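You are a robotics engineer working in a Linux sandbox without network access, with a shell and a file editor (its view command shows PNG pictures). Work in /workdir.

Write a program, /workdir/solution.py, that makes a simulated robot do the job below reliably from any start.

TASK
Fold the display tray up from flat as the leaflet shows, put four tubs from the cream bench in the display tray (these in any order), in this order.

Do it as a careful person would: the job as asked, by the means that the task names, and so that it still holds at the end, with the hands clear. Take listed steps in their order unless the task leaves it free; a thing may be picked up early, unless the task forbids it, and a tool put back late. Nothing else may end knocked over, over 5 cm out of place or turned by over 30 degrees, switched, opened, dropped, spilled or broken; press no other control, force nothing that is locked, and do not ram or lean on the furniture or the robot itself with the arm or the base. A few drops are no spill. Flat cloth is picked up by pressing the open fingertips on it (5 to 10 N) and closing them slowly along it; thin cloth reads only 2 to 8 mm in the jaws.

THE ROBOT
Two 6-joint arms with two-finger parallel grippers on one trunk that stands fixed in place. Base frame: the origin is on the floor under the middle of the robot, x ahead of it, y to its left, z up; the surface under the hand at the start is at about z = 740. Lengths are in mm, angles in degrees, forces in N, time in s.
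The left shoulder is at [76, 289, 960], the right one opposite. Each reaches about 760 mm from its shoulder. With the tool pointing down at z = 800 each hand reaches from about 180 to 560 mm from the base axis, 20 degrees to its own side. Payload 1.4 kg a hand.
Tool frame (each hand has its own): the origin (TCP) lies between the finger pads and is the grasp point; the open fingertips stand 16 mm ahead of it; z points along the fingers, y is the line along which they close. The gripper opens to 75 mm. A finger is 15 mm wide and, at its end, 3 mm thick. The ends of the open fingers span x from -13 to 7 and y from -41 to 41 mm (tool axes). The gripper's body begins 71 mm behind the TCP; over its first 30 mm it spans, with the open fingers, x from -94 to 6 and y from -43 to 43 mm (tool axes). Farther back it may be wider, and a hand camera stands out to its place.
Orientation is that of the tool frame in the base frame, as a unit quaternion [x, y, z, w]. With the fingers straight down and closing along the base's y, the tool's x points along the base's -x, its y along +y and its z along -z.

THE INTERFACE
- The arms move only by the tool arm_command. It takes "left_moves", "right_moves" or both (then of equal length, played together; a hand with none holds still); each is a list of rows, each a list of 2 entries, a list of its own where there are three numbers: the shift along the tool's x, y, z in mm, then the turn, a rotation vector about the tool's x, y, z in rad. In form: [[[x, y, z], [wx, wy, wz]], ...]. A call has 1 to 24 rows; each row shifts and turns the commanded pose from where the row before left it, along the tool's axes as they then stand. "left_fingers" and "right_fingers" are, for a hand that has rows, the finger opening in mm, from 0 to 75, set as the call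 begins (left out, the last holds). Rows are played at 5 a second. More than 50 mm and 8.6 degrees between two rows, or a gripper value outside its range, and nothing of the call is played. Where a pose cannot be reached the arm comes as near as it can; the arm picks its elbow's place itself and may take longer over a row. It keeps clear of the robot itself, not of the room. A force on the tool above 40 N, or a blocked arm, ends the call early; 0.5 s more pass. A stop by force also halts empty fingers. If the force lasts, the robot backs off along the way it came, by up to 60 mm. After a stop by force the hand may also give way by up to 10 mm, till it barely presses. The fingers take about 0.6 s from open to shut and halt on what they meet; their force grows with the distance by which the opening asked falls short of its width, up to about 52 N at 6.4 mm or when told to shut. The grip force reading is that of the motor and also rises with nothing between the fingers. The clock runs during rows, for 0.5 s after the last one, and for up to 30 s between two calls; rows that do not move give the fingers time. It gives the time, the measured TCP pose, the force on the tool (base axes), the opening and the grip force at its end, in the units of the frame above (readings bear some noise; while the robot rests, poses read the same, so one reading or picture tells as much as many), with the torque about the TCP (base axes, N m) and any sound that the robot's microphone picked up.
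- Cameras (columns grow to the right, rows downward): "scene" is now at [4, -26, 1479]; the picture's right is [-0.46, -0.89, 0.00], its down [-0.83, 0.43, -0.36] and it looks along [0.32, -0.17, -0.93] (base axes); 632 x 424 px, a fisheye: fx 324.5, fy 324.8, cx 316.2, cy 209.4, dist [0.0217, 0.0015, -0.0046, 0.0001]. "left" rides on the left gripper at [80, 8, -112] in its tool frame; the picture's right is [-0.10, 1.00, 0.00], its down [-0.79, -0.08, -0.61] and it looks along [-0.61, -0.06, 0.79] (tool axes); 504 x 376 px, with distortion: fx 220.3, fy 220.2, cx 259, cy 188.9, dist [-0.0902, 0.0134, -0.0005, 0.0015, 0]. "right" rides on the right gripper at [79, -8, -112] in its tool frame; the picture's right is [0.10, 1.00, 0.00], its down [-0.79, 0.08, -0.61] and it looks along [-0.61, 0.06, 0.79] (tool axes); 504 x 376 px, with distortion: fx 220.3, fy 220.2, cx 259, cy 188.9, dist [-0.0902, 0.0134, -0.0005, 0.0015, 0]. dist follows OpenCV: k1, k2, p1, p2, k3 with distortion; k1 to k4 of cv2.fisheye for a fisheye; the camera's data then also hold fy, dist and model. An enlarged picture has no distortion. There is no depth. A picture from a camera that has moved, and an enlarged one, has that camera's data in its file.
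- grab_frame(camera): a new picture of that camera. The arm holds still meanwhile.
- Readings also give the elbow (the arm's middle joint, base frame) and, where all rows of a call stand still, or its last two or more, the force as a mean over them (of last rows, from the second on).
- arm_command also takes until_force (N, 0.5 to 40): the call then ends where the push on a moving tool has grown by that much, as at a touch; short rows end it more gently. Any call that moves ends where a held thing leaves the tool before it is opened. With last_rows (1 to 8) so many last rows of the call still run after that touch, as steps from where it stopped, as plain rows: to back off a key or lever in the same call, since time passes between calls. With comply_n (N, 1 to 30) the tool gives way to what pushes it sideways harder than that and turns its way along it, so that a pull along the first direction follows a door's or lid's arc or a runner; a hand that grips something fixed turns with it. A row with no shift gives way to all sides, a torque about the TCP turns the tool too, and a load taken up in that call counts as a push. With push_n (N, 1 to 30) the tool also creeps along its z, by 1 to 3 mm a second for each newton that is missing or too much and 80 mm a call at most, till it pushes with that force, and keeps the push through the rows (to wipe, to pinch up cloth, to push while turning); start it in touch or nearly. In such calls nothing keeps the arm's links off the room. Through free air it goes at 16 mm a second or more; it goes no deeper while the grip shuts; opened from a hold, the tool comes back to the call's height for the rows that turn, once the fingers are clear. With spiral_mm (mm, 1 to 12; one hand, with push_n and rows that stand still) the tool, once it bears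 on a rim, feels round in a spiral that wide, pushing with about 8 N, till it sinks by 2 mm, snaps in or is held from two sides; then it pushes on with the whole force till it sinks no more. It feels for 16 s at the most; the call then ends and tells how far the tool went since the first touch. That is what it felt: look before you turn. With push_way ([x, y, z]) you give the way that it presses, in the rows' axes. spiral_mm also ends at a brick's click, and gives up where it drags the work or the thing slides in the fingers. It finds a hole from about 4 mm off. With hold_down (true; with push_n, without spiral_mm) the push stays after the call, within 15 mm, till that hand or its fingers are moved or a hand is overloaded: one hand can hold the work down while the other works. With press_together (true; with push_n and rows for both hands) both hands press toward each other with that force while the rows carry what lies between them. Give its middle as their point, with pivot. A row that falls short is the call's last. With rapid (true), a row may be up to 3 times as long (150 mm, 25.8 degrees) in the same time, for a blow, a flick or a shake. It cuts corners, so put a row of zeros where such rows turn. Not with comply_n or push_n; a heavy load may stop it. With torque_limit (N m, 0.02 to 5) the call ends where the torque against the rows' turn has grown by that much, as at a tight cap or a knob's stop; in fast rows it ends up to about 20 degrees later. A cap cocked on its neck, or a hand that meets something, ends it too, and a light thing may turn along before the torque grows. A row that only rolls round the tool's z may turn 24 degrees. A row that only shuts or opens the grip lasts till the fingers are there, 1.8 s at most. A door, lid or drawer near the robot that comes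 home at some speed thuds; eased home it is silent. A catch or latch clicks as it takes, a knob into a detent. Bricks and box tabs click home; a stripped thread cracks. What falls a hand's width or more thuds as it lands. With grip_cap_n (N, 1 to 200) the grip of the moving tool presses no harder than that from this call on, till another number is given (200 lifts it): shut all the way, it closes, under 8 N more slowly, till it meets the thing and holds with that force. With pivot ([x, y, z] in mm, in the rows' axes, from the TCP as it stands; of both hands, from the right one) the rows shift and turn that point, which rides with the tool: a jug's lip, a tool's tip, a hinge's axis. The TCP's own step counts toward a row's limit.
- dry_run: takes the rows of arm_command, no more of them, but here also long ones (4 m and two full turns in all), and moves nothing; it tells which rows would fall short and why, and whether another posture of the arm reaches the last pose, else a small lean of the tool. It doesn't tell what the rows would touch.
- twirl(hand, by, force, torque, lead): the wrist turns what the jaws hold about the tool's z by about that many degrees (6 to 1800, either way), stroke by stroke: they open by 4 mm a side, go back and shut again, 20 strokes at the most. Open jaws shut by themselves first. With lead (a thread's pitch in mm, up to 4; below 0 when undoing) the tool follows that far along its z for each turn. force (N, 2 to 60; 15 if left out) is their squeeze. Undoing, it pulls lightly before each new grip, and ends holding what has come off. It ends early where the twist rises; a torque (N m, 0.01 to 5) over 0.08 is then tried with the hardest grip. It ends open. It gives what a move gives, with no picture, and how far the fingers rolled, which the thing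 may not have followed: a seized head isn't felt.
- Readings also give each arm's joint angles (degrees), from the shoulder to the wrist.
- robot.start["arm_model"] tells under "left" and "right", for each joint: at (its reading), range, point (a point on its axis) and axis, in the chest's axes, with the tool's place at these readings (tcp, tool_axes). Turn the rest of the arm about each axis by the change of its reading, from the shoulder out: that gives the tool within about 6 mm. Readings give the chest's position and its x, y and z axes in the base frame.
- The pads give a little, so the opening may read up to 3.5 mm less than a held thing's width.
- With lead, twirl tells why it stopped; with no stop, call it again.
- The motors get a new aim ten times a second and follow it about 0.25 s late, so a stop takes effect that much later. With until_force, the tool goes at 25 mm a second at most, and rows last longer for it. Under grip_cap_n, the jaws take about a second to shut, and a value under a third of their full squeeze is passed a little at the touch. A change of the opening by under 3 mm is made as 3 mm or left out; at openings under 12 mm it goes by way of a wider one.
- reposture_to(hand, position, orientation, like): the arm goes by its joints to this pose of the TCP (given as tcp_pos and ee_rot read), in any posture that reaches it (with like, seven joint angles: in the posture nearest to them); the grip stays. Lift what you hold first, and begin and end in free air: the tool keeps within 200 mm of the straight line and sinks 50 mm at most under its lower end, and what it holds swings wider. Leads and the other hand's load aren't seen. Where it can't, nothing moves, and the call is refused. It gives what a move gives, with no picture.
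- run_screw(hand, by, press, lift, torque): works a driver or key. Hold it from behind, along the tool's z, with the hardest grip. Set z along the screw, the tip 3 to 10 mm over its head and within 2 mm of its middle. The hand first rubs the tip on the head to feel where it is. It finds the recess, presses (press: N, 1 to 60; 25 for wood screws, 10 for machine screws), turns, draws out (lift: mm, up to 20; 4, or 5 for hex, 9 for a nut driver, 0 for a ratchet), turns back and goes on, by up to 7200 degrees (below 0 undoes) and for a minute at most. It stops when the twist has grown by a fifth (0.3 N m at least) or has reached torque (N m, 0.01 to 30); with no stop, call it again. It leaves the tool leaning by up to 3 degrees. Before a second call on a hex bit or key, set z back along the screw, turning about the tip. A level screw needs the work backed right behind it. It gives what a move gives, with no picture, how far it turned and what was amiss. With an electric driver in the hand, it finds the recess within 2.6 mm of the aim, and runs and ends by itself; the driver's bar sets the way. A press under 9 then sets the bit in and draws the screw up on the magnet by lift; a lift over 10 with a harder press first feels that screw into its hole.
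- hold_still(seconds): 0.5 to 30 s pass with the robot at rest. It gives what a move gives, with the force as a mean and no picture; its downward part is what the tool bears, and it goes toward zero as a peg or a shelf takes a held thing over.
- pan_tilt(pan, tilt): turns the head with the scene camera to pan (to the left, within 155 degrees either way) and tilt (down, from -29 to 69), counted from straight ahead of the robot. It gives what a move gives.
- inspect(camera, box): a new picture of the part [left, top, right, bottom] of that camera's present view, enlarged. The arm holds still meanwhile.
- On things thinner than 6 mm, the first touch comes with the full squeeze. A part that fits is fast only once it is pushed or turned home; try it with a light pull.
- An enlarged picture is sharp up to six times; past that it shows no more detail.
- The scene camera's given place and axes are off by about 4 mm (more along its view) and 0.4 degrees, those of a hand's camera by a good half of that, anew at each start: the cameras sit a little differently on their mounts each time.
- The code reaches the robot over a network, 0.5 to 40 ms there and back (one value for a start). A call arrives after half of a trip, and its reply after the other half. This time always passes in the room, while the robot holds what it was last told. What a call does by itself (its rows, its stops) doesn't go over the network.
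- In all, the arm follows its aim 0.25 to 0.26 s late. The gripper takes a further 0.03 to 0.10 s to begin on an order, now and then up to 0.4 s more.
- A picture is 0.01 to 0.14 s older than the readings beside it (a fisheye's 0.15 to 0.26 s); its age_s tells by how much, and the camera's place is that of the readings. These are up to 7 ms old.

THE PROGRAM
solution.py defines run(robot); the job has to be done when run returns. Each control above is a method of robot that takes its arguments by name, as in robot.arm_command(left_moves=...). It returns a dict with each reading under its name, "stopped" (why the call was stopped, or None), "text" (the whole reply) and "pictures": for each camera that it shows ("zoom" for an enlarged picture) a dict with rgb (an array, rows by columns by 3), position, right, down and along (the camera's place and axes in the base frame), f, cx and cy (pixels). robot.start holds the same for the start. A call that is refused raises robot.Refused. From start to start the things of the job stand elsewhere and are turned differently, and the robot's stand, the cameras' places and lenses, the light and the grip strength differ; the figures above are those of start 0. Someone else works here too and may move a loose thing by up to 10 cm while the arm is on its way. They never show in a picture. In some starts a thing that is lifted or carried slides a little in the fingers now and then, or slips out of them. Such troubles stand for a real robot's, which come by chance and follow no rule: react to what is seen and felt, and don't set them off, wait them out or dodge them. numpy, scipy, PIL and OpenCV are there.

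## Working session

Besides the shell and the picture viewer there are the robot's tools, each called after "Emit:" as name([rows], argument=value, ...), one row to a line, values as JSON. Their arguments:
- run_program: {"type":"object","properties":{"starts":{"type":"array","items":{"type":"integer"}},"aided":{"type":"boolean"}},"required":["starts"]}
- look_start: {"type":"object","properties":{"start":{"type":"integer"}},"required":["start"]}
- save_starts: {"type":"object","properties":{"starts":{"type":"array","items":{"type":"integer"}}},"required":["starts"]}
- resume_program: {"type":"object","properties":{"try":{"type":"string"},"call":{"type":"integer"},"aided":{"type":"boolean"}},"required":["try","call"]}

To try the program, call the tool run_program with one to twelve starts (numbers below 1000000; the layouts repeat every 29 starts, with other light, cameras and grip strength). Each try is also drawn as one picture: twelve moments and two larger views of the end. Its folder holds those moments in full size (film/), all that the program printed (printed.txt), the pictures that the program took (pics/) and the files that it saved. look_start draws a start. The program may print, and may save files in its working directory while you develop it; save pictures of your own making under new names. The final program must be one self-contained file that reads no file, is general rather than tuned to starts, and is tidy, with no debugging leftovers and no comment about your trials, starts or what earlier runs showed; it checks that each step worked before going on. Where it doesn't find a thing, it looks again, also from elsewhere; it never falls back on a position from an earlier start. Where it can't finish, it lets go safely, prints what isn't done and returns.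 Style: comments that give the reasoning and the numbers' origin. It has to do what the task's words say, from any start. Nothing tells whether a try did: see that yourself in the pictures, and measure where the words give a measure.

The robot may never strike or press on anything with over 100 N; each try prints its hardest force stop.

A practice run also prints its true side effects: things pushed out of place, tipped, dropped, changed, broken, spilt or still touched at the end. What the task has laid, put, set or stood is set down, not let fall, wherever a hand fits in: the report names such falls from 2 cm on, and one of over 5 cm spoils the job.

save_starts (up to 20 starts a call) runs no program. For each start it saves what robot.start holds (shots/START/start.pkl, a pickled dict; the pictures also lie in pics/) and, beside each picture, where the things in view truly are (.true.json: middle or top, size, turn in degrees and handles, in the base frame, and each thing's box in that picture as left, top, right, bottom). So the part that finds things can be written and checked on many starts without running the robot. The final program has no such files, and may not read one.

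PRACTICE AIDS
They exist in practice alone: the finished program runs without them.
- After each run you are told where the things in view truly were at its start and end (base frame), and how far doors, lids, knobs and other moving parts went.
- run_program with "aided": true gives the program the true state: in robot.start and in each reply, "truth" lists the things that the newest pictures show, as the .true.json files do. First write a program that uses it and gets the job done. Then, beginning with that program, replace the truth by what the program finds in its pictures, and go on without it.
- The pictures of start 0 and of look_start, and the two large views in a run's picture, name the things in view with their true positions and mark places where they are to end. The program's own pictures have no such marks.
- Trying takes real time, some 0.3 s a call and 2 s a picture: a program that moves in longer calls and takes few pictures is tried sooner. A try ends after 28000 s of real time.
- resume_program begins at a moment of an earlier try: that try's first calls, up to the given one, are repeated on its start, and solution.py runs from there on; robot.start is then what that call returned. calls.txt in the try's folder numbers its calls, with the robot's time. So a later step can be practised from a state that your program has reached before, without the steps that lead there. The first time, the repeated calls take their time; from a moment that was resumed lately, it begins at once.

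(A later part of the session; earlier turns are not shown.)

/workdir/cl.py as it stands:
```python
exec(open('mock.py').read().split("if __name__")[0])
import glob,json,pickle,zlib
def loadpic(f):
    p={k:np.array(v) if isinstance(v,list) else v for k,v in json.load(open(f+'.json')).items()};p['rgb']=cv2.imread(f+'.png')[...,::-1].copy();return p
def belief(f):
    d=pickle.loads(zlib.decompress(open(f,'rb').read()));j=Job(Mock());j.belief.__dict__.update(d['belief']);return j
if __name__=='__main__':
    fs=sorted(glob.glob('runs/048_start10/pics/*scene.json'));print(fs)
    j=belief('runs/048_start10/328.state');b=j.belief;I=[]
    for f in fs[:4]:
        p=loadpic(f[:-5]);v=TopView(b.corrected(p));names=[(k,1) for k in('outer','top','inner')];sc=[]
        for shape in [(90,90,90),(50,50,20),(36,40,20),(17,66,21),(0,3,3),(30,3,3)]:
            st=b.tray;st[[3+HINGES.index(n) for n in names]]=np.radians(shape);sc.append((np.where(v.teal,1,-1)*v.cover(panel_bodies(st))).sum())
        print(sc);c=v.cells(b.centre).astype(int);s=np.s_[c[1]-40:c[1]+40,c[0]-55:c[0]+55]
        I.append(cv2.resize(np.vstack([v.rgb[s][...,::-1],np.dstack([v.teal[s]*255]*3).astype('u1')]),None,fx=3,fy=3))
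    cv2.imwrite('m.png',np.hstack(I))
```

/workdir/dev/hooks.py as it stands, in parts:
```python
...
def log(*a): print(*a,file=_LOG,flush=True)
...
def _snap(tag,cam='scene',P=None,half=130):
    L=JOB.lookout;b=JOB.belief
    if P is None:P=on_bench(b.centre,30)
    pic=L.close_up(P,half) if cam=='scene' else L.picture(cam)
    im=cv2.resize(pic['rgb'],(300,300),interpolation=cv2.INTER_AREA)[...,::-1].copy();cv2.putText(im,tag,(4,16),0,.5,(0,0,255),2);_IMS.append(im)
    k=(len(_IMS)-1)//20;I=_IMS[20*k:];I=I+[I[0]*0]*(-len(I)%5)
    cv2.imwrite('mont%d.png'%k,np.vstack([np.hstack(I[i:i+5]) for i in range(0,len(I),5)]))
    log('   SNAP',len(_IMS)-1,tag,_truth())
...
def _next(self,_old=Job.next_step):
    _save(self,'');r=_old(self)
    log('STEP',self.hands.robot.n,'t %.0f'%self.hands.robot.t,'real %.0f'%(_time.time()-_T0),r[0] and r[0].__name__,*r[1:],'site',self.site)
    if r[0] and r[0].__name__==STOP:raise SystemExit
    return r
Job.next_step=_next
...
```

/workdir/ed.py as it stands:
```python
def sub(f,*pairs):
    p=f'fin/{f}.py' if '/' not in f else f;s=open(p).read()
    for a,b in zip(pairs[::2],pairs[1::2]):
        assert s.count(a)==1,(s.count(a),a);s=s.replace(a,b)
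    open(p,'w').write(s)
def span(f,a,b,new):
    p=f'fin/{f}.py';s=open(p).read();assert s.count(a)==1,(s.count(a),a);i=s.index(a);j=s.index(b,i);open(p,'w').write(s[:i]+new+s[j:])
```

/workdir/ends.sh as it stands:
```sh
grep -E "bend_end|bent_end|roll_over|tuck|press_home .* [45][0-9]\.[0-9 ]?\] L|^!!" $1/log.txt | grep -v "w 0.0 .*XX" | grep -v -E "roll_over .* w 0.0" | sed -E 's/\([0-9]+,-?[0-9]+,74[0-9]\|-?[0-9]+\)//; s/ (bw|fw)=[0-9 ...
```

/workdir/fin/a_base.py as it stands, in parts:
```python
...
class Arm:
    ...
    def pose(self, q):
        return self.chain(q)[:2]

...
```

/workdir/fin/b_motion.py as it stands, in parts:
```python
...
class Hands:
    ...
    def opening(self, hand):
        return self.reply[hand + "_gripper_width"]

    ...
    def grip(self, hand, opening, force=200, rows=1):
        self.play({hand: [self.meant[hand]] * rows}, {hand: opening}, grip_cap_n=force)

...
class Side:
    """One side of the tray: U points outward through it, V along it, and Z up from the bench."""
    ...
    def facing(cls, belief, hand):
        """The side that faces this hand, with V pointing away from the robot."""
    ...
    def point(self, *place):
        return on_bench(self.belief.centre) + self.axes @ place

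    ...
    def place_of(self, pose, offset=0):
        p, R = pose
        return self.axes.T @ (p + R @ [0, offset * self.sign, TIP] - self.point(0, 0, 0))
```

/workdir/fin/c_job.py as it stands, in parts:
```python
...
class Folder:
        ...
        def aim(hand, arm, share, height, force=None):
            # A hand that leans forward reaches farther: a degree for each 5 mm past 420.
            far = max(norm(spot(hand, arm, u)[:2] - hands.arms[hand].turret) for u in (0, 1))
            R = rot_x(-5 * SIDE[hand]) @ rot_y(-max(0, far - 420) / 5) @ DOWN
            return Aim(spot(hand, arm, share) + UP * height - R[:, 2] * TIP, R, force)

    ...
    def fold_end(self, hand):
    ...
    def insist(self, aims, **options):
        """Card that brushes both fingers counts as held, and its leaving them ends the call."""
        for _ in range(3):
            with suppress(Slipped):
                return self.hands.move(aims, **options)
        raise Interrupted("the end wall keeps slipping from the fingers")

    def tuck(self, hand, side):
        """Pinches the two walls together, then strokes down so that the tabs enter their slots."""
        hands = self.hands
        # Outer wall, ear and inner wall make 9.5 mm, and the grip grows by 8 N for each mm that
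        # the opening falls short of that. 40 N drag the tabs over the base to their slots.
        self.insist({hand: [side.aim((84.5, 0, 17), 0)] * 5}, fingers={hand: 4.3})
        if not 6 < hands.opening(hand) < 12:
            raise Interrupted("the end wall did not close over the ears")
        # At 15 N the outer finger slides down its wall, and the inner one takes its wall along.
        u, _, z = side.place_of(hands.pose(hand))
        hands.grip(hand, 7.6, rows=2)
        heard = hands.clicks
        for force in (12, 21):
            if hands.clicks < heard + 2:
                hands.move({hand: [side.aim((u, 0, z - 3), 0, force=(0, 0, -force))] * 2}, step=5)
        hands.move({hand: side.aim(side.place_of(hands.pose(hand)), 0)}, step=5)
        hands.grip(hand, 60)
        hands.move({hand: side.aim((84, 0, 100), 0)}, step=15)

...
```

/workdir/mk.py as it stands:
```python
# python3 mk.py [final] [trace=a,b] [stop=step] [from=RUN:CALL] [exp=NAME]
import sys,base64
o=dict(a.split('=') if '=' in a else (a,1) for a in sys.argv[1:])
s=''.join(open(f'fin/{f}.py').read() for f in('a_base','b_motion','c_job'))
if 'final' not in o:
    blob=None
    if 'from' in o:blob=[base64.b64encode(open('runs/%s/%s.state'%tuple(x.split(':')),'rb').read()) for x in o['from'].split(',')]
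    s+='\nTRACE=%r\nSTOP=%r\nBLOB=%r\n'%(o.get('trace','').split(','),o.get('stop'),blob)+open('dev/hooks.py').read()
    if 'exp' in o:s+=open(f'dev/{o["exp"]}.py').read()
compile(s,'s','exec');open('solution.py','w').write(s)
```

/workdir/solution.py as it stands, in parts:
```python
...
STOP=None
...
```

```bash
cd /workdir && cat > dev/e18.py <<'E'

def experiment(job):
    F,hands=job.folder,job.hands
    hand='left'
    side=Side.facing(job.belief,hand)
    def tuck(hand,side):
        def show(tag):
            _snap(tag,P=side.point(60,0,30),half=110)
        def pinch():
            hands.grip(hand,18,rows=2);F.insist({hand:[side.aim((84.5,0,17),0)]*5},fingers={hand:4.3});show('pinch')
        F.insist({hand:[side.aim((84.5,0,17),0)]*5},fingers={hand:4.3});show('pinch')
        for tag,seq in (('cap12',[(0,12)]),('cap12b',[(4.3,12)]),('cap6',[(0,6)]),('9',[(9,200)]),('10',[(10,200)]),('11.6',[(11.6,200),(0,12)]),('11.6b',[(11.6,200),(7.6,200)]),('13',[(13,200),(8,200)])):
            for w,f in seq:
                hands.grip(hand,w,force=f,rows=3);show('%s %s/%s'%(tag,w,f))
                log([l for l in hands.reply['text'].split('\n') if 'finger' in l or 'open' in l or 'note' in l.lower()])
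            if hands.reply[hand+'_grip_force']<35:pinch()
        raise SystemExit
    F.tuck=tuck
    F.fold_end(hand)
E
python3 mk.py exp=e18 from=053_start2:281
```

```text
(no output)
```

Emit:
resume_program(try="053_start2", call=281, aided=true)

```text
start 2: the program ran to its end; ended at 479 s after 63 calls; force stops 0; side effects: tub tray is still touched; tub tray right side is still touched; tub tray right inner is still touched; picture: runs/054_start2/film.png
truly, at the start (base frame, mm): display tray middle [519.0, 25.0, 741.0], turned 46.0 degrees; tub middle [547.0, -310.0, 780.0], turned -74.0 degrees; display tray inside top [517.0, 27.0, 743.0], turned 46.0 degrees; tub middle [434.0, 243.0, 780.0], turned -61.0 degrees; tub middle [401.0, -247.0, 780.0], turned -74.0 degrees; tub middle [461.0, 346.0, 780.0], turned -104.0 degrees; display tray left inner wall middle [404.0, -96.0, 741.0], turned to 0.0 degrees (shut 90.0, open 0.0); display tray left wall top middle [423.0, -76.0, 741.0], turned to 0.0 degrees (shut 90.0, open 0.0); display tray left back ear middle [360.0, 9.0, 741.0], turned to 0.0 degrees (shut 90.0, open 0.0); display tray back wall middle [443.0, 98.0, 741.0], turned to 0.0 degrees (shut 90.0, open 0.0); display tray left outer wall middle [442.0, -57.0, 741.0], turned to 0.0 degrees (shut 90.0, open 0.0); display tray left front ear middle [511.0, -135.0, 741.0], turned to 0.0 degrees (shut 90.0, open 0.0); display tray right back ear middle [528.0, 185.0, 741.0], turned to 0.0 degrees (shut 90.0, open 0.0); display tray front wall middle [596.0, -48.0, 741.0], turned to 0.0 degrees (shut 90.0, open 0.0); display tray right outer wall middle [597.0, 106.0, 741.0], turned to 0.0 degrees (shut 90.0,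 open 0.0); display tray right wall top middle [616.0, 126.0, 741.0], turned to 0.0 degrees (shut 90.0, open 0.0)
truly, at the end (base frame, mm): display tray middle [444.0, -5.0, 741.0], turned 91.0 degrees; tub middle [402.0, -357.0, 780.0], turned -92.0 degrees; display tray inside top [440.0, -5.0, 743.0], turned 91.0 degrees; tub middle [500.0, -354.0, 780.0], turned -31.0 degrees; tub middle [364.0, 363.0, 780.0], turned -41.0 degrees; tub middle [461.0, 346.0, 780.0], turned -104.0 degrees; display tray right inner wall middle [442.0, 77.0, 768.0], turned to 109.9 degrees (shut 90.0, open 0.0); display tray right outer wall middle [442.0, 83.0, 766.0], turned to 90.2 degrees (shut 90.0, open 0.0); display tray right wall top middle [442.0, 80.0, 791.0], turned to 70.2 degrees (shut 90.0, open 0.0); display tray right back ear middle [396.0, 79.0, 766.0], turned to 89.8 degrees (shut 90.0, open 0.0); display tray right front ear middle [488.0, 81.0, 766.0], turned to 89.8 degrees (shut 90.0, open 0.0); display tray left inner wall middle [446.0, -86.0, 766.0], turned to 92.3 degrees (shut 90.0, open 0.0); display tray left outer wall middle [446.0, -93.0, 766.0], turned to 89.4 degrees (shut 90.0, open 0.0); display tray left wall top middle [446.0, -90.0, 790.0], turned to 86.8 degrees (shut 90.0, open 0.0); display tray front wall middle [526.0, -3.0, 766.0], turned to 87.7 degrees (shut 90.0, open 0.0); display tray left back ear middle [400.0, -91.0, 766.0], turned to 89.6 degrees (shut 90.0, open 0.0)
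truly, parts that move: display tray left inner wall turns from 90 (shut) to 0 (open) degrees: 0 at the start, 0 to 109.2 on the way, 92.3 at the end; display tray left wall top turns from 90 (shut) to 0 (open) degrees: 0 at the start, 0 to 99.6 on the way, 86.8 at the end; display tray left back ear turns from 90 (shut) to 0 (open) degrees: 0 at the start, 0 to 112.1 on the way, 89.6 at the end; display tray back wall turns from 90 (shut) to 0 (open) degrees: 0 at the start, 0 to 90.6 on the way, 88.2 at the end; display tray left outer wall turns from 90 (shut) to 0 (open) degrees: 0 at the start, 0 to 92.6 on the way, 89.4 at the end; display tray left front ear turns from 90 (shut) to 0 (open) degrees: 0 at the start, 0 to 109.7 on the way, 89.6 at the end; display tray right back ear turns from 90 (shut) to 0 (open) degrees: 0 at the start, 0 to 90.1 on the way, 89.8 at the end; display tray front wall turns from 90 (shut) to 0 (open) degrees: 0 at the start, 0 to 90.7 on the way, 87.7 at the end
```

```bash
cd /workdir && grep -A200 "roll_over" runs/054_start2/log.txt | sed -E 's/\([0-9]+,-?[0-9]+,74[0-9]\|-?[0-9]+\)//; s/ (bw|fw|lbe|lfe|liw|low|lwt|rbe|rfe)=[0-9]+//g; s/ +/ /g' | cut -c1-220 | tail -50
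```

```text
 SNAP 0 pinch riw=111 row=90 rwt=69
 308 451 tuck l [84.9 -1.4 18.2] L [0 0] e [ 0.3 -1.3 1.2] F [-1 5 0] w 8.5 40.7
 SNAP 1 cap12 0/12 riw=111 row=90 rwt=69
[]
 310 453 tuck l [85.4 -1.9 17.6] L [-1 0] e [ 0.8 -1.8 0.6] F [ 1 1 -1] w 8.5 40.1
 SNAP 2 cap12b 4.3/12 riw=111 row=90 rwt=69
[]
 312 454 tuck l [85.4 -1.9 17.6] L [-1 0] e [ 0.8 -1.8 0.6] F [0 1 0] w 8.5 40.8
 SNAP 3 cap6 0/6 riw=111 row=90 rwt=69
[]
 314 455 tuck l [85.5 -1.8 17.7] L [-1 0] e [ 0.9 -1.7 0.7] F [ 5 -9 -2] w 9.2 10.5
 SNAP 4 9 9/200 riw=111 row=90 rwt=69
[]
 316 457 pinch l [83.8 -1.5 17.7] L [0 0] e [-0.7 -1.4 0.7] F [ 0 0 -1] w 18.1 0.6
 317 459 pinch l [85.9 -1.9 17.8] L [-1 -1] e [ 1.3 -1.8 0.8] F [0 0 0] w 8.5 41.3
 SNAP 5 pinch riw=112 row=90 rwt=68
 319 460 tuck l [85.7 -2.2 17.8] L [-1 -1] e [ 1.1 -2.1 0.8] F [ 4 -6 -2] w 9.2 8.7
 SNAP 6 10 10/200 riw=110 row=90 rwt=70
[]
 321 462 pinch l [85.4 -2. 17.9] L [ 0 -1] e [ 0.8 -1.9 0.9] F [0 0 0] w 18.5 0.0
 322 463 pinch l [85.7 -2. 17.9] L [-1 -1] e [ 1.1 -1.9 0.9] F [ 0 -1 0] w 8.5 40.8
 SNAP 7 pinch riw=110 row=90 rwt=70
 324 464 tuck l [85.7 -2. 17.9] L [ 0 -1] e [ 1.1 -1.9 0.9] F [ 1 -1 0] w 11.5 0.1
 SNAP 8 11.6 11.6/200 riw=109 row=90 rwt=70
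[]
 326 466 tuck l [85.9 -2. 17.9] L [-1 -1] e [ 1.3 -1.9 0.9] F [1 0 0] w 9.2 11.4
 SNAP 9 11.6 0/12 riw=109 row=90 rwt=71
[]
 328 467 pinch l [86. -2. 17.9] L [-1 -1] e [ 1.4 -1.9 0.9] F [0 0 1] w 18.1 0.0
 329 469 pinch l [86.1 -2. 17.9] L [-1 -1] e [ 1.5 -1.9 0.9] F [0 0 0] w 8.5 38.6
 SNAP 10 pinch riw=110 row=90 rwt=70
 331 470 tuck l [86.1 -2. 18. ] L [-1 -1] e [ 1.5 -1.9 1. ] F [ 0 -1 -1] w 11.5 0.0
 SNAP 11 11.6b 11.6/200 riw=109 row=90 rwt=70
[]
 333 471 tuck l [86.3 -2.1 18. ] L [-1 -1] e [ 1.7 -2. 1. ] F [0 0 0] w 9.2 11.1
 SNAP 12 11.6b 7.6/200 riw=109 row=90 rwt=71
[]
 335 472 pinch l [85.7 -2. 18. ] L [-1 -1] e [ 1.1 -1.9 1.1] F [ 2 -3 0] w 18.1 0.2
 336 474 pinch l [86. -1.9 18.2] L [-1 -1] e [ 1.4 -1.8 1.2] F [0 0 0] w 8.5 39.5
 SNAP 13 pinch riw=110 row=90 rwt=70
 338 475 tuck l [86.1 -1.8 18.2] L [-1 0] e [ 1.5 -1.7 1.2] F [1 0 0] w 12.6 0.1
 SNAP 14 13 13/200 riw=109 row=90 rwt=70
[]
 340 477 tuck l [86.2 -1.8 18.2] L [-1 0] e [ 1.6 -1.7 1.2] F [-1 0 0] w 9.2 11.5
 SNAP 15 13 8/200 riw=110 row=90 rwt=70
[]
 342 478 pinch l [85.7 -1.7 18.3] L [-1 0] e [ 1.1 -1.6 1.4] F [ 3 -4 0] w 18.1 0.2
 343 479 pinch l [85.9 -1.6 18.5] L [-1 0] e [ 1.3 -1.5 1.5] F [-3 7 1] w 8.5 41.0
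 SNAP 16 pinch riw=110 row=90 rwt=70
END t 479 real 126
```

```bash
cd /workdir && python3 - <<'E'
from ed import *
sub('c_job','''        # At 15 N the outer finger slides down its wall, and the inner one takes its wall along.
        u, _, z = side.place_of(hands.pose(hand))
        hands.grip(hand, 7.6, rows=2)
''','''        # At 12 N the outer finger slides down its wall, and the inner one takes its wall along.
        # The gripper ignores changes under 3 mm, so it has to let go before it can hold lightly.
        u, _, z = side.place_of(hands.pose(hand))
        with suppress(Slipped):
            hands.grip(hand, hands.opening(hand) + 3.5, rows=2)
        hands.grip(hand, 0, force=12, rows=2)
''')
sub('./mk.py',"s+='\\nTRACE=%r\\nSTOP=%r\\nBLOB=%r\\n'%(o.get('trace','').split(','),o.get('stop'),blob)","s+='\\nTRACE=%r\\nSTOP=%r\\nBLOB=%r\\nSTEPS=%d\\n'%(o.get('trace','').split(','),o.get('stop'),blob,int(o.get('steps',99)))")
sub('./dev/hooks.py',"    if r[0] and r[0].__name__==STOP:raise SystemExit\n","    if r[0] and r[0].__name__==STOP or sum(self.tries.values())>=STEPS:raise SystemExit\n")
E
python3 mk.py from=053_start2:281,053_start2:340 trace=tuck,press_home steps=1
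```

```text
(no output)
```

Emit:
resume_program(try="053_start2", call=281, aided=true)

```text
start 2: the program ran to its end; ended at 472 s after 55 calls; force stops 0; side effects: none; picture: runs/055_start2/film.png
truly, at the start (base frame, mm): display tray middle [519.0, 25.0, 741.0], turned 46.0 degrees; tub middle [547.0, -310.0, 780.0], turned -74.0 degrees; display tray inside top [517.0, 27.0, 743.0], turned 46.0 degrees; tub middle [434.0, 243.0, 780.0], turned -61.0 degrees; tub middle [401.0, -247.0, 780.0], turned -74.0 degrees; tub middle [461.0, 346.0, 780.0], turned -104.0 degrees; display tray left inner wall middle [404.0, -96.0, 741.0], turned to 0.0 degrees (shut 90.0, open 0.0); display tray left wall top middle [423.0, -76.0, 741.0], turned to 0.0 degrees (shut 90.0, open 0.0); display tray left back ear middle [360.0, 9.0, 741.0], turned to 0.0 degrees (shut 90.0, open 0.0); display tray back wall middle [443.0, 98.0, 741.0], turned to 0.0 degrees (shut 90.0, open 0.0); display tray left outer wall middle [442.0, -57.0, 741.0], turned to 0.0 degrees (shut 90.0, open 0.0); display tray left front ear middle [511.0, -135.0, 741.0], turned to 0.0 degrees (shut 90.0, open 0.0); display tray right back ear middle [528.0, 185.0, 741.0], turned to 0.0 degrees (shut 90.0, open 0.0); display tray front wall middle [596.0, -48.0, 741.0], turned to 0.0 degrees (shut 90.0, open 0.0); display tray right outer wall middle [597.0, 106.0, 741.0], turned to 0.0 degrees (shut 90.0, open 0.0); display tray right wall top middle [616.0, 126.0, 741.0], turned to 0.0 degrees (shut 90.0, open 0.0)
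truly, at the end (base frame, mm): display tray middle [444.0, -5.0, 741.0], turned 91.0 degrees; tub middle [402.0, -357.0, 780.0], turned -92.0 degrees; display tray inside top [440.0, -6.0, 743.0], turned 91.0 degrees; tub middle [500.0, -354.0, 780.0], turned -31.0 degrees; tub middle [364.0, 363.0, 780.0], turned -41.0 degrees; tub middle [461.0, 346.0, 780.0], turned -104.0 degrees; display tray left back ear middle [401.0, -92.0, 765.0], turned to 89.7 degrees (shut 90.0, open 0.0); display tray left wall top middle [446.0, -91.0, 790.0], turned to 86.9 degrees (shut 90.0, open 0.0); display tray right back ear middle [397.0, 79.0, 765.0], turned to 89.7 degrees (shut 90.0, open 0.0); display tray left outer wall middle [446.0, -94.0, 766.0], turned to 89.4 degrees (shut 90.0, open 0.0); display tray right wall top middle [442.0, 80.0, 790.0], turned to 83.7 degrees (shut 90.0, open 0.0)
truly, parts that move: display tray left inner wall turns from 90 (shut) to 0 (open) degrees: 0 at the start, 0 to 92.2 on the way, 92.2 at the end; display tray left wall top turns from 90 (shut) to 0 (open) degrees: 0 at the start, 0 to 87 on the way, 86.9 at the end; display tray left back ear turns from 90 (shut) to 0 (open) degrees: 0 at the start, 0 to 89.7 on the way, 89.7 at the end; display tray back wall turns from 90 (shut) to 0 (open) degrees: 0 at the start, 0 to 89.3 on the way, 89.3 at the end; display tray left outer wall turns from 90 (shut) to 0 (open) degrees: 0 at the start, 0 to 89.4 on the way, 89.4 at the end; display tray left front ear turns from 90 (shut) to 0 (open) degrees: 0 at the start, 0 to 0 on the way, 0 at the end; display tray right back ear turns from 90 (shut) to 0 (open) degrees: 0 at the start, 0 to 90.1 on the way, 89.7 at the end; display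 tray front wall turns from 90 (shut) to 0 (open) degrees: 0 at the start, 0 to 89.3 on the way, 89.3 at the end
```

Emit:
resume_program(try="053_start2", call=340, aided=true)

```text
start 2: the program ran to its end; ended at 532 s after 49 calls; force stops 0; side effects: none; picture: runs/056_start2/film.png
truly, at the start (base frame, mm): display tray middle [519.0, 25.0, 741.0], turned 46.0 degrees; tub middle [547.0, -310.0, 780.0], turned -74.0 degrees; display tray inside top [517.0, 27.0, 743.0], turned 46.0 degrees; tub middle [434.0, 243.0, 780.0], turned -61.0 degrees; tub middle [401.0, -247.0, 780.0], turned -74.0 degrees; tub middle [461.0, 346.0, 780.0], turned -104.0 degrees; display tray left inner wall middle [404.0, -96.0, 741.0], turned to 0.0 degrees (shut 90.0, open 0.0); display tray left wall top middle [423.0, -76.0, 741.0], turned to 0.0 degrees (shut 90.0, open 0.0); display tray left back ear middle [360.0, 9.0, 741.0], turned to 0.0 degrees (shut 90.0, open 0.0); display tray back wall middle [443.0, 98.0, 741.0], turned to 0.0 degrees (shut 90.0, open 0.0); display tray left outer wall middle [442.0, -57.0, 741.0], turned to 0.0 degrees (shut 90.0, open 0.0); display tray left front ear middle [511.0, -135.0, 741.0], turned to 0.0 degrees (shut 90.0, open 0.0); display tray right back ear middle [528.0, 185.0, 741.0], turned to 0.0 degrees (shut 90.0, open 0.0); display tray front wall middle [596.0, -48.0, 741.0], turned to 0.0 degrees (shut 90.0, open 0.0); display tray right outer wall middle [597.0, 106.0, 741.0], turned to 0.0 degrees (shut 90.0, open 0.0); display tray right wall top middle [616.0, 126.0, 741.0], turned to 0.0 degrees (shut 90.0, open 0.0)
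truly, at the end (base frame, mm): display tray middle [445.0, -6.0, 741.0], turned 91.0 degrees; tub middle [402.0, -357.0, 780.0], turned -92.0 degrees; display tray inside top [441.0, -6.0, 743.0], turned 91.0 degrees; tub middle [500.0, -354.0, 780.0], turned -31.0 degrees; tub middle [364.0, 363.0, 780.0], turned -41.0 degrees; tub middle [461.0, 346.0, 780.0], turned -104.0 degrees; display tray left back ear middle [401.0, -92.0, 765.0], turned to 89.7 degrees (shut 90.0, open 0.0); display tray left wall top middle [446.0, -91.0, 790.0], turned to 86.8 degrees (shut 90.0, open 0.0); display tray left outer wall middle [447.0, -94.0, 766.0], turned to 89.4 degrees (shut 90.0, open 0.0); display tray right back ear middle [398.0, 79.0, 765.0], turned to 89.7 degrees (shut 90.0, open 0.0); display tray left inner wall middle [446.0, -87.0, 766.0], turned to 92.3 degrees (shut 90.0, open 0.0)
truly, parts that move: display tray left inner wall turns from 90 (shut) to 0 (open) degrees: 0 at the start, 0 to 92.3 on the way, 92.3 at the end; display tray left wall top turns from 90 (shut) to 0 (open) degrees: 0 at the start, 0 to 87 on the way, 86.8 at the end; display tray left back ear turns from 90 (shut) to 0 (open) degrees: 0 at the start, 0 to 89.7 on the way, 89.7 at the end; display tray back wall turns from 90 (shut) to 0 (open) degrees: 0 at the start, 0 to 89.3 on the way, 89.3 at the end; display tray left outer wall turns from 90 (shut) to 0 (open) degrees: 0 at the start, 0 to 89.4 on the way, 89.4 at the end; display tray left front ear turns from 90 (shut) to 0 (open) degrees: 0 at the start, 0 to 0 on the way, 0 at the end; display tray right back ear turns from 90 (shut) to 0 (open) degrees: 0 at the start, 0 to 90 on the way, 89.7 at the end; display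 tray front wall turns from 90 (shut) to 0 (open) degrees: 0 at the start, 0 to 89.3 on the way, 89.3 at the end
```

```bash
cd /workdir && for r in 055 056; do sh ends.sh runs/${r}_start2 | sed -E 's/ (lbe|lfe|liw|low|lwt)=[0-9]+//g' | grep -E "tuck|press"; echo; tail -4 runs/${r}_start2/log.txt | cut -c1-200; done
```

```text
 309 451 tuck l [84.2 -1.6 19.6] L [0 0] e [-0.4 -1.5 2.7] F [1 0 1] w 8.5 39.4 >> rbe=90 rfe=90 riw=110 row=90 rwt=70
 311 452 tuck l [83.2 -0.3 19.7] L [0 0] e [-1.3 -0.2 2.8] F [0 4 0] w 11.8 0.3 >> rbe=90 rfe=90 riw=108 row=90 rwt=70
 313 453 tuck l [84.2 -0.4 19.6] L [0 0] e [-0.4 -0.3 2.7] F [ 2 -3 0] w 9.2 10.0 >> rbe=90 rfe=90 riw=110 row=90 rwt=70
 315 454 tuck l [85.4 -0.9 14.1] L [-1 0] e [-2.1 -0.7 7.9] F [ 1 1 15] w 9.2 11.9 heard: click, click >> rbe=90 rfe=90 riw=100 row=90 rwt=80
 317 456 tuck l [84.5 -0.9 16.1] L [0 0] e [-1. 0. 2.] F [ 5 -8 -1] w 9.2 10.4 >> rbe=90 rfe=90 riw=100 row=90 rwt=80
 319 457 tuck l [85.4 -0.5 16.5] L [-1 0] e [-0.2 0.4 2.4] F [-1 0 -1] w 60.3 0.2 >> rbe=90 rfe=90 riw=99 row=90 rwt=80
 321 459 tuck l [ 80.9 0.6 100.5] L [0 0] e [-3.1 0.5 0.6] F [ 2 0 -2] w 60.3 0.1 >> rfe=90 riw=99 row=90 rwt=80
 327 464 press_home l [81.1 0.5 50.2] L [0 0] e [-4.3 0.1 7.1] F [ 2 -3 12] w 0.0 44.0

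   see scene True q 0.72 m 4 [438.   -5.9] -89.1 [87 83 87 89 81 87 89 90 90 91 90 90] | T (444,-5,741|-89) lbe=90 low=89 lwt=87 rbe=90 rwt=84
   found [ 394.8 -356.2] [457.5 345.2] [360.7 362.1] [ 492.6 -353.7] filled 0 | T  (402,-357,780) (500,-354,780) (364,363,780) (461,346,780)
STEP 336 t 472 real 127 stand_in_tray site [435.   0.]
END t 472 real 127
 360 510 tuck l [83.9 0.9 16.2] L [0 0] e [-0.7 0.8 -0.8] F [ 4 -5 0] w 8.5 41.2 >> rbe=90 rfe=90 riw=112 row=90 rwt=68
 362 511 tuck l [83.6 0.6 15.8] L [0 0] e [-1. 0.5 -1.2] F [ 0 0 -1] w 10.4 5.5 >> rbe=90 rfe=90 riw=108 row=90 rwt=70
 364 512 tuck l [84.3 0.4 15.6] L [0 0] e [-0.4 0.3 -1.3] F [ 0 0 -1] w 8.9 21.6 >> rbe=90 rfe=90 riw=110 row=90 rwt=70
 366 514 tuck l [85.3 0.1 12.5] L [-1 0] e [-1.9 0.3 9.7] F [-2 3 18] w 8.9 21.7 >> rbe=90 rfe=90 riw=107 row=90 rwt=73
 368 515 tuck l [85.6 -2.1 9.3] L [-1 0] e [-4.2 -1.5 14.2] F [ 0 1 24] w 8.9 22.0 heard: click, click >> rbe=90 rfe=90 riw=99 row=90 rwt=81
 370 516 tuck l [83.9 -0.6 13.4] L [0 0] e [-1.8 1.5 4.2] F [0 1 4] w 8.9 22.5 >> rbe=90 rfe=90 riw=99 row=90 rwt=81
 372 518 tuck l [84.4 -1.4 13.3] L [0 0] e [-1.3 0.7 4.1] F [-2 4 -1] w 60.3 0.0 >> rbe=90 rfe=90 riw=98 row=90 rwt=81
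 374 520 tuck l [ 82.3 1.1 100.2] L [0 0] e [-1.7 1. 0.2] F [ 0 2 -2] w 60.3 0.0 >> rfe=90 riw=98 row=90 rwt=81
 380 524 press_home l [82.9 -0. 51.8] L [0 0] e [-2.5 -0.4 8.6] F [ 1 0 15] w 0.0 44.2

   see scene True q 0.77 m 3 [438.4  -6.1] -89.2 [87 83 87 89 83 87 89 90 90 91 90 90] | T (445,-6,741|-89) lbe=90 liw=92 low=89 lwt=87 rbe=90
   found [ 395.  -356.2] [457.3 345.2] [360.6 362.1] [ 492.8 -353.6] filled 0 | T  (402,-357,780) (500,-354,780) (364,363,780) (461,346,780)
STEP 389 t 532 real 108 stand_in_tray site [435.   0.]
END t 532 real 108
```

```bash
cd /workdir && cat p1.py mock.py sm.py | head -120; sed -n 1,330p fin/a_base.py
```

```text
exec(open('cl.py').read().split("if __name__=='__main__':\n    fs")[0])
def job(f):
    d=pickle.loads(zlib.decompress(open(f,'rb').read()));m=Mock();m.start={**d['reply'],**d['start']};j=Job(m)
    for k,o in dict(job=j,belief=j.belief,hands=j.hands,lookout=j.lookout,folder=j.folder,porter=j.porter).items():o.__dict__.update(d[k])
    L=j.lookout;L.scene=d['scene'];L.bench=B=BenchMap.__new__(BenchMap);B.edge,B.leaflet=(a.astype('f4') for a in d['bench']);B.view=TopView.__new__(TopView);return j
if __name__=='__main__':
  for f in('051_start1/321','051_start4/349'):
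    j=job(f'runs/{f}.state');L=j.lookout;P=j.porter;tub=min(L.tubs,key=lambda p:norm(p-j.belief.centre));O=[o for o in L.tubs if o is not tub];print(tub,O)
    for goal in L.free:
        h='right' if tub[1]<0 else 'left';o=[]
        for lean in range(0,41,10):
            a=P.grasp_at(h,tub,lean,O);b=P.grasp_at(h,goal,lean,O)
            if a and b:
                R=P.route(tub,goal,a[1],b[1],O,UP*66);o.append(round(min(j.hands.arms[h].slack(*j.hands.command_for(h,x)) for x in R)))
            else:o.append((bool(a),bool(b)))
        print(goal,o)
import pickle,sys,inspect as I
exec(''.join(open(f'fin/{f}.py').read() for f in('a_base','b_motion','c_job')))
np.set_printoptions(precision=1,suppress=True,linewidth=160)
class Mock:
    Refused=KeyError
    def __init__(s,n=3):
        s.start=pickle.load(open(f'shots/{n}/start.pkl','rb'));s.r=dict(s.start);s.worst={};s.t=0
        s.c={h:(np.array(s.r[h+'_tcp_pos'],float),Rotation.from_quat(s.r[h+'_ee_rot']).as_matrix()) for h in HANDS}
    def arm_command(s,**kw):
        st=[f.function for f in I.stack(0)[1:6]];name=[f for f in st if f not in('play','move','swing','grip','insist','shut')][0]
        n=max(len(kw.get(h+'_moves',[])) for h in HANDS);s.t+=n/5+.5
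        for i in range(n):
            for h in HANDS:
                if h+'_moves' not in kw:continue
                d,w=kw[h+'_moves'][i];assert norm(d)<50 and norm(w)<.15,(name,d,w)
                p,R=s.c[h];s.c[h]=(p+R@d,R@rot(w));k=(name,h[0]);sl=s.job.hands.arms[h].slack(*s.c[h])
                s.worst[k]=min(s.worst.get(k,99),sl)
        for h in HANDS:
            s.r[h+'_tcp_pos']=s.c[h][0];s.r[h+'_ee_rot']=Rotation.from_matrix(s.c[h][1]).as_quat()
            if h+'_fingers' in kw:s.r[h+'_gripper_width']={'tuck':10,'swivel':2.5,'pick':46}.get(name,0) if kw[h+'_fingers']<5 else kw[h+'_fingers']
        s.r['text']='';s.r['stopped']=None;return dict(s.r)
def fresh(c,yaw,n=3):
    m=Mock(n);j=m.job=Job(m);b=j.belief;b.set_pose(c,yaw,1);L=j.lookout
    L.confirm_tray=lambda h:0;L.tray_from=lambda h:1;L.angle_of=lambda *a:85;L.tray_from=lambda h:[b.set_hinge(n,20) for n in HINGES if n[0]=='zz'] or 1
    j.hands.reaches_=j.hands.reaches;L.park();return m,j
if __name__=='__main__':
  for cx in(365,450,470,490):
    for cy in(0,50):
      for dyaw in (-8,8):
        m,j=fresh((cx,cy),dyaw);err=''
        try:
            for h in HANDS:j.folder.fold_side(h);j.lookout.park()
            j.folder.swivel(np.array([cx,cy]),90);j.lookout.park();j.belief.set_pose((cx,cy),90+dyaw,1)
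            for h in HANDS:j.folder.fold_end(h);j.lookout.park();e=Side.facing(j.belief,h).outward[0];j.belief.set_hinge(('outer',e),48);j.belief.set_hinge(('top',e),48);j.folder.fold_end(h);j.lookout.park()
        except Interrupted as e:err=str(e)
        print(cx,cy,round(m.t),err,' '.join('%s/%s=%.0f'%(*k,v) for k,v in m.worst.items() if v<5))
# compact summary of the logs of run NNN
import sys,glob,re
for d in sorted(glob.glob(f'runs/{sys.argv[1]}*')):
    L=open(d+'/log.txt').read().split('\n');o=[];last=''
    for l in L:
        if l.startswith('STEP'):
            w=l.split();n=w[6];o.append(f'{w[1]}:'+{'stand_aside':'aside','stand_in_tray':'IN','fold_side':'side','fold_end':'end'}.get(n,n)+(w[7][0] if n.startswith('fold') else ''))
        elif l.startswith('!!'):o.append('['+l[3:75]+']')
        elif l.startswith('PRINT'):o.append('<'+l[6:130].replace(' was interrupted','')+'>')
        elif ' False q' in l:o.append('x'+l.split()[1][0])
        elif l.startswith('   angle'):
            m=re.search(r'\) (\S+) \|',l);o.append(m.group(1))
        elif 'no tips' in l:o.append('notips')
        elif l.startswith('END'):o.append(l)
        if 'heard' in l:o.append('h(%s:%s)'%(l.split()[2],l.split('heard: ')[1].replace('click','c').replace(', ','')))
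        if 'press_home' in l:pass
        if l.startswith('   see'):last=l.split('| T')[1]
    print(d[5:],' '.join(o),'|',last)
"""Fold the display tray up from its flat blank, then stand the four tubs in it.

A crease in this card springs back by 70 degrees or so, so every panel that has to stay up
on its own is first folded far past upright. One hand always pins the base while the other
folds, and both work best on the sides of the tray that face left and right. Hence the plan:

  1. find the blank, and calibrate the arms and cameras against its outline;
  2. stand the tubs aside, out of the way of the blank and the hands;
  3. slide the blank round until its long walls face left and right;
  4. fold up each long wall and fold in its two ears;
  5. swivel the tray by a quarter turn;
  6. raise each end wall, roll it over the ears and press its tabs into their slots;
  7. stand the tubs in the tray, two by two.

After every step the robot looks at the bench and picks the next step from what it sees, so a
step that missed, or a thing that was moved, is simply dealt with again.
Lengths are in mm, forces in N, and angles in degrees unless they are joint or hinge states.
"""
from collections import Counter, namedtuple
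from contextlib import suppress

import cv2
import numpy as np
from scipy.ndimage import map_coordinates, maximum_filter1d
from scipy.spatial.transform import Rotation

BENCH = 740.0
HANDS = ("right", "left")
SIDE = {"left": 1, "right": -1}
OTHER = {"left": "right", "right": "left"}
UP = np.array([0.0, 0.0, 1.0])
DOWN = np.diag([-1.0, 1.0, -1.0])  # fingers down, closing along y, camera toward the robot
TIP = 16.0                         # the fingertips stand this far ahead of the TCP


class Interrupted(Exception):
    """A step cannot go on as planned; the robot backs off and looks again."""


class Slipped(Interrupted):
    """What was between the fingers has left them."""


class Unfinished(Exception):
    """The job cannot be finished."""


# ---------------------------------------------------------------- geometry

def rot(vector):
    return cv2.Rodrigues(np.array(vector, float))[0]


def rotvec(R):
    return Rotation.from_matrix(R).as_rotvec()


def rot_x(degrees):
    return rot([np.radians(degrees), 0, 0])


def rot_y(degrees):
    return rot([0, np.radians(degrees), 0])


def rot_z(degrees):
    return rot([0, 0, np.radians(degrees)])


def norm(v):
    return np.linalg.norm(v, axis=-1)


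def unit(v):
    return np.asarray(v, float) / max(norm(v), 1e-9)


def heading(v):
    return np.degrees(np.arctan2(v[1], v[0]))


def wrap(angle, period):
    return (angle + period / 2) % period - period / 2


def degrees_between(A, B):
    return np.degrees(norm(rotvec(A.T @ B)))


def on_bench(xy, height=0.0):
    """The point or points at this height over the bench."""
    xy = np.asarray(xy, float)
    return np.concatenate([xy, np.full(xy.shape[:-1] + (1,), BENCH + height)], -1)


def grid(centre, half, step):
    a = np.arange(-half, half + 1e-6, step)
    return np.stack(np.meshgrid(a, a), -1).reshape(-1, 2) + centre


def distance_to_segment(points, a, b):
    share = np.clip((points - a) @ (b - a) / max(norm(b - a) ** 2, 1e-9), 0, 1)
    return norm(points - a - np.multiply.outer(share, b - a))


def carried_to(offset):
    """Maps a small motion (shift, turn) of one point of a body to that of a point nearby."""
    T = np.eye(6)
    T[:3, 3:] = -np.cross(offset, np.eye(3)).T
    return T


class Arm:
    """Kinematics of one arm: a turret, three parallel pitch joints and a two-axis wrist."""

    JOINTS = [0, 1, 3, 4, 5, 6]  # the third joint of the model is fixed
    BODY = 205.0                 # a wrist nearer than this to its turret meets the trunk

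    def __init__(self, model, chest):
        self.q0 = np.radians(np.array(model["at"])[self.JOINTS])
        self.limits = np.radians(np.array(model["range"])[self.JOINTS])
        self.limits[2, 0] += np.radians(20)  # a straighter elbow has no reach in reserve
        self.points = np.array(model["point"], float)[self.JOINTS] + chest
        self.axes = np.array([unit(a) for a in np.array(model["axis"])[self.JOINTS]])
        self.p0 = np.array(model["tcp"], float) + chest
        U, _, V = np.linalg.svd(np.array(model["tool_axes"], float).T)
        self.R0 = U @ V
        self.turret = self.points[0, :2]
        # The last two axes meet in the wrist point, which moves in the plane of the pitch joints.
        along = np.linalg.lstsq(np.c_[self.axes[4], -self.axes[5]],
                                self.points[5] - self.points[4], rcond=None)[0][0]
        wrist = self.points[4] + along * self.axes[4]
        self.wrist = self.R0.T @ (wrist - self.p0)
        radial = np.cross(self.axes[1], UP)
        self.azimuth = np.arctan2(radial[1], radial[0])
        plane = [complex((p[:2] - self.turret) @ radial[:2], p[2])
                 for p in (*self.points[1:4], wrist)]
        self.shoulder, self.links = plane[0], np.diff(plane)
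        self.pointing = complex(self.R0[:, 2] @ radial, self.R0[2, 2])

    def chain(self, q):
        """The tool's pose, and a point on and the direction of each joint's axis."""
        R, t, points, axes = np.eye(3), np.zeros(3), [], []
        for axis, point, turn in zip(self.axes, self.points, q - self.q0):
            points.append(R @ point + t)
            axes.append(R @ axis)
            R = R @ rot(axis * turn)
            t = points[-1] - R @ point
        return R @ self.p0 + t, R @ self.R0, np.array(points), np.array(axes)

    def pose(self, q):
        return self.chain(q)[:2]

    def jacobian(self, q):
        p, _, points, axes = self.chain(q)
        return np.vstack([np.cross(axes, p - points).T, axes.T])

    def gravity(self, q):
        """Torque (N m) on each joint from rough link masses; only its pattern matters."""
        p, R, points, axes = self.chain(q)
        masses = [(1, 1.4, points[1:3].mean(0)), (2, 1.0, points[2:4].mean(0)),
                  (3, 0.45, points[3:5].mean(0)), (4, 0.4, p + R @ [-44, 0, -160]),
                  (5, 0.7, p + R @ [-35, 0, -95])]
        torque = np.zeros(6)
        for link, mass, centre in masses:
            moments = np.cross(centre - points, -9.81e-3 * mass * UP)
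            torque[:link + 1] += (moments * axes).sum(1)[:link + 1]
        return torque

    def solve(self, p, R):
        """Elbow-up joint angles for a pose, or None beyond the reach."""
        wrist = p + R @ self.wrist
        out = wrist[:2] - self.turret
        azimuth = np.arctan2(out[1], out[0])
        turn = complex(R[:2, 2] @ unit(out), R[2, 2]) / self.pointing
        turn /= max(abs(turn), 1e-9)
        span = complex(norm(out), wrist[2]) - self.links[2] * turn - self.shoulder
        a, b, c = abs(self.links[0]), abs(self.links[1]), abs(span)
        if not abs(a - b) + 20 < c < a + b:
            return None
        upper = a * np.exp(1j * (np.angle(span) + np.arccos((a * a + c * c - b * b) / (2 * a * c))))
        pitch = -np.angle([upper / self.links[0], (span - upper) / self.links[1], turn])
        rest = (rot(UP * (azimuth - self.azimuth)) @ rot(self.axes[1] * pitch[2])).T @ R

        def about(axis, v, w):
            return np.arctan2(axis @ np.cross(v, w), v @ w - (axis @ v) * (axis @ w))

        fifth = about(self.axes[4], self.R0[:, 2], rest[:, 2])
        sixth = about(self.axes[5], self.R0[:, 0], rot(-self.axes[4] * fifth) @ rest[:, 0])
        q = self.q0 + [(azimuth - self.azimuth) * np.sign(self.axes[0, 2]),
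                       *np.diff(pitch, prepend=0), fifth, sixth]
        middle = self.limits.mean(1)
        return middle + wrap(q - middle, 2 * np.pi)

    def slack(self, p, R):
        """Degrees left to the nearest joint limit; 3 mm to the trunk count as one degree."""
        q = self.solve(p, R)
        if q is None:
            return -99.0
        joints = np.degrees(np.minimum(q - self.limits[:, 0], self.limits[:, 1] - q)).min()
        return min(joints, (norm((p + R @ self.wrist)[:2] - self.turret) - self.BODY) / 3)


# ---------------------------------------------------------------- pictures

# Axes (right, down, along) and place of each hand's camera in its tool frame.
MOUNT = {h: np.c_[unit([-0.1 * g, 0.995, 0]), unit([-0.786, -0.08 * g, -0.613]),
                  unit([-0.61, -0.063 * g, 0.79])] for h, g in SIDE.items()}
MOUNT_PLACE = {h: np.array([79.5, 8.0 * g, -112.0]) for h, g in SIDE.items()}


def project(pic, points):
    """Base-frame points to pixels, for pinhole, radially distorted and fisheye cameras."""
    d = np.asarray(points, float) - pic["position"]
    z = np.maximum(d @ pic["along"], 1e-3)
    x, y = d @ pic["right"] / z, d @ pic["down"] / z
    r2 = x * x + y * y
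    if pic.get("model") == "fisheye":
        r = np.sqrt(r2) + 1e-12
        t = np.arctan(r)
        scale = t * np.polyval([*pic["dist"][::-1], 1], t * t) / r
        x, y = x * scale, y * scale
    elif pic.get("model") == "radial":
        k1, k2, p1, p2, k3 = pic["dist"]
        scale = 1 + r2 * (k1 + r2 * (k2 + r2 * k3))
        x, y = (x * scale + 2 * p1 * x * y + p2 * (r2 + 2 * x * x),
                y * scale + p1 * (r2 + 2 * y * y) + 2 * p2 * x * y)
    return np.stack([x * pic["f"] + pic["cx"], y * pic.get("fy", pic["f"]) + pic["cy"]], -1)


def in_view(pic, points):
    """Within 60 degrees of the camera's axis, where its lens model holds."""
    d = points - pic["position"]
    return d @ pic["along"] > 0.5 * norm(d)


def sample(image, pixels, outside=0.0, order=1):
    return map_coordinates(image, [pixels[..., 1], pixels[..., 0]], order=order, cval=outside)


def displaced(pic, error):
    """The picture with its camera shifted and turned by this error."""
    R = rot(error[3:])
    return {**pic, "position": pic["position"] + error[:3],
            **{axis: R @ pic[axis] for axis in ("right", "down", "along")}}


def tealness(rgb):
    """Above 0.1 on the card's faces; near or below 0 on its cut edges, the bench and the arms."""
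    f = cv2.GaussianBlur(rgb.astype("f4"), (0, 0), 0.7)
    return ((f[..., 1] + f[..., 2]) / 2 - f[..., 0]) / (f.sum(-1) + 30)


def orangeness(rgb):
    """1 on a tub's orange, 0 on the cream bench and the tan edges of the card."""
    f = cv2.GaussianBlur(rgb.astype("f4"), (0, 0), 0.6)
    return np.clip(((f[..., 0] - f[..., 1]) / (f.sum(-1) + 30) - 0.09) / 0.1, 0, 1)


class TopView:
    """The scene picture laid on the bench's plane, x down the rows and y along them."""

    CELL = 4.0
    CORNER = np.array([40.0, -640.0])
    SHAPE = (225, 320)  # 900 by 1280 mm: all that the hands can reach

    def __init__(self, pic):
        self.eye = pic["position"]
        self.places = np.moveaxis(np.indices(self.SHAPE), 0, -1) * self.CELL + self.CORNER
        pixels = project(pic, on_bench(self.places)).astype("f4")
        self.rgb = cv2.remap(pic["rgb"], pixels[..., 0], pixels[..., 1], cv2.INTER_LINEAR)
        # Closing the gaps of up to 24 mm takes in cut edges, slots and deep shade.
        teal = (tealness(self.rgb) > 0.09).astype("u1")
        self.teal = cv2.morphologyEx(teal, cv2.MORPH_CLOSE, disc(3)) > 0

    def cells(self, xy):
        return (np.asarray(xy) - self.CORNER)[..., ::-1] / self.CELL

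    def cover(self, bodies):
        """The cells that these convex bodies hide from the camera."""
        mask = np.zeros(self.SHAPE, "u1")
        for points in bodies:
            d = points - self.eye
            shadow = self.eye[:2] + d[:, :2] * (BENCH - self.eye[2]) / d[:, 2:]
            fill_hull(mask, self.cells(shadow))
        return mask


def fill_hull(mask, pixels):
    cv2.fillConvexPoly(mask, cv2.convexHull(np.round(pixels * 8).astype("i4")), 1, shift=3)


def disc(radius):
    return cv2.getStructuringElement(cv2.MORPH_ELLIPSE, (2 * radius + 1,) * 2)


class BenchMap:
    """How far each place is from the bench's edge, and from the leaflet that stands on it."""

    def __init__(self, view, blank):
        self.view = view
        rgb = cv2.GaussianBlur(view.rgb.astype("f4"), (0, 0), 1)
        things = cv2.dilate(blank | (orangeness(view.rgb) > 0.3), disc(4)) > 0
        # Most of a ring round the blank is bench. Shade and the lens darken it by up to a
        # quarter but keep its hue; the floor is darker still and the walls differ in hue.
        ring = (cv2.dilate(blank, disc(20)) > 0) & ~things
        ratio = rgb / np.median(rgb[ring], axis=0)
        level = ratio.mean(-1)
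        alike = (level > 0.74) & (np.ptp(ratio, axis=-1) < 0.13 * level)
        alike = cv2.morphologyEx(alike.astype("u1"), cv2.MORPH_OPEN, disc(3))
        labels = cv2.connectedComponents(alike | things)[1]
        own = labels == np.bincount(labels[blank > 0]).argmax()
        # The bench is convex, which cuts off a part of the blank that overhangs its edge.
        hull = np.zeros_like(alike)
        fill_hull(hull, np.argwhere(own & (alike > 0))[:, ::-1])
        bench = hull & cv2.morphologyEx(own.astype("u1"), cv2.MORPH_CLOSE, disc(6))
        # The leaflet stands beyond the blank. It shows by its teal drawings, some of them pale,
        # which lie within 60 mm of each other and have a margin of 30 mm round them.
        drawings = (tealness(view.rgb) > 0.03) & (cv2.dilate(blank, disc(6)) == 0)
        drawings &= view.places[..., 0] > view.places[blank > 0, 0].mean()
        drawings = cv2.morphologyEx(drawings.astype("u1"), cv2.MORPH_OPEN, disc(2))
        groups = cv2.connectedComponents(cv2.dilate(drawings, disc(8)))[1] * drawings
        leaflet = np.zeros_like(alike)
        if groups[view.teal].any():
            boldest = 1 + np.bincount(groups[view.teal])[1:].argmax()
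            fill_hull(leaflet, np.argwhere(groups == boldest)[:, ::-1])
        self.leaflet = np.minimum(self.depth(1 - leaflet), 1000) - 30
        bench |= hull & (self.leaflet < 30)
        self.edge = self.depth(bench) - self.depth(1 - bench)
```

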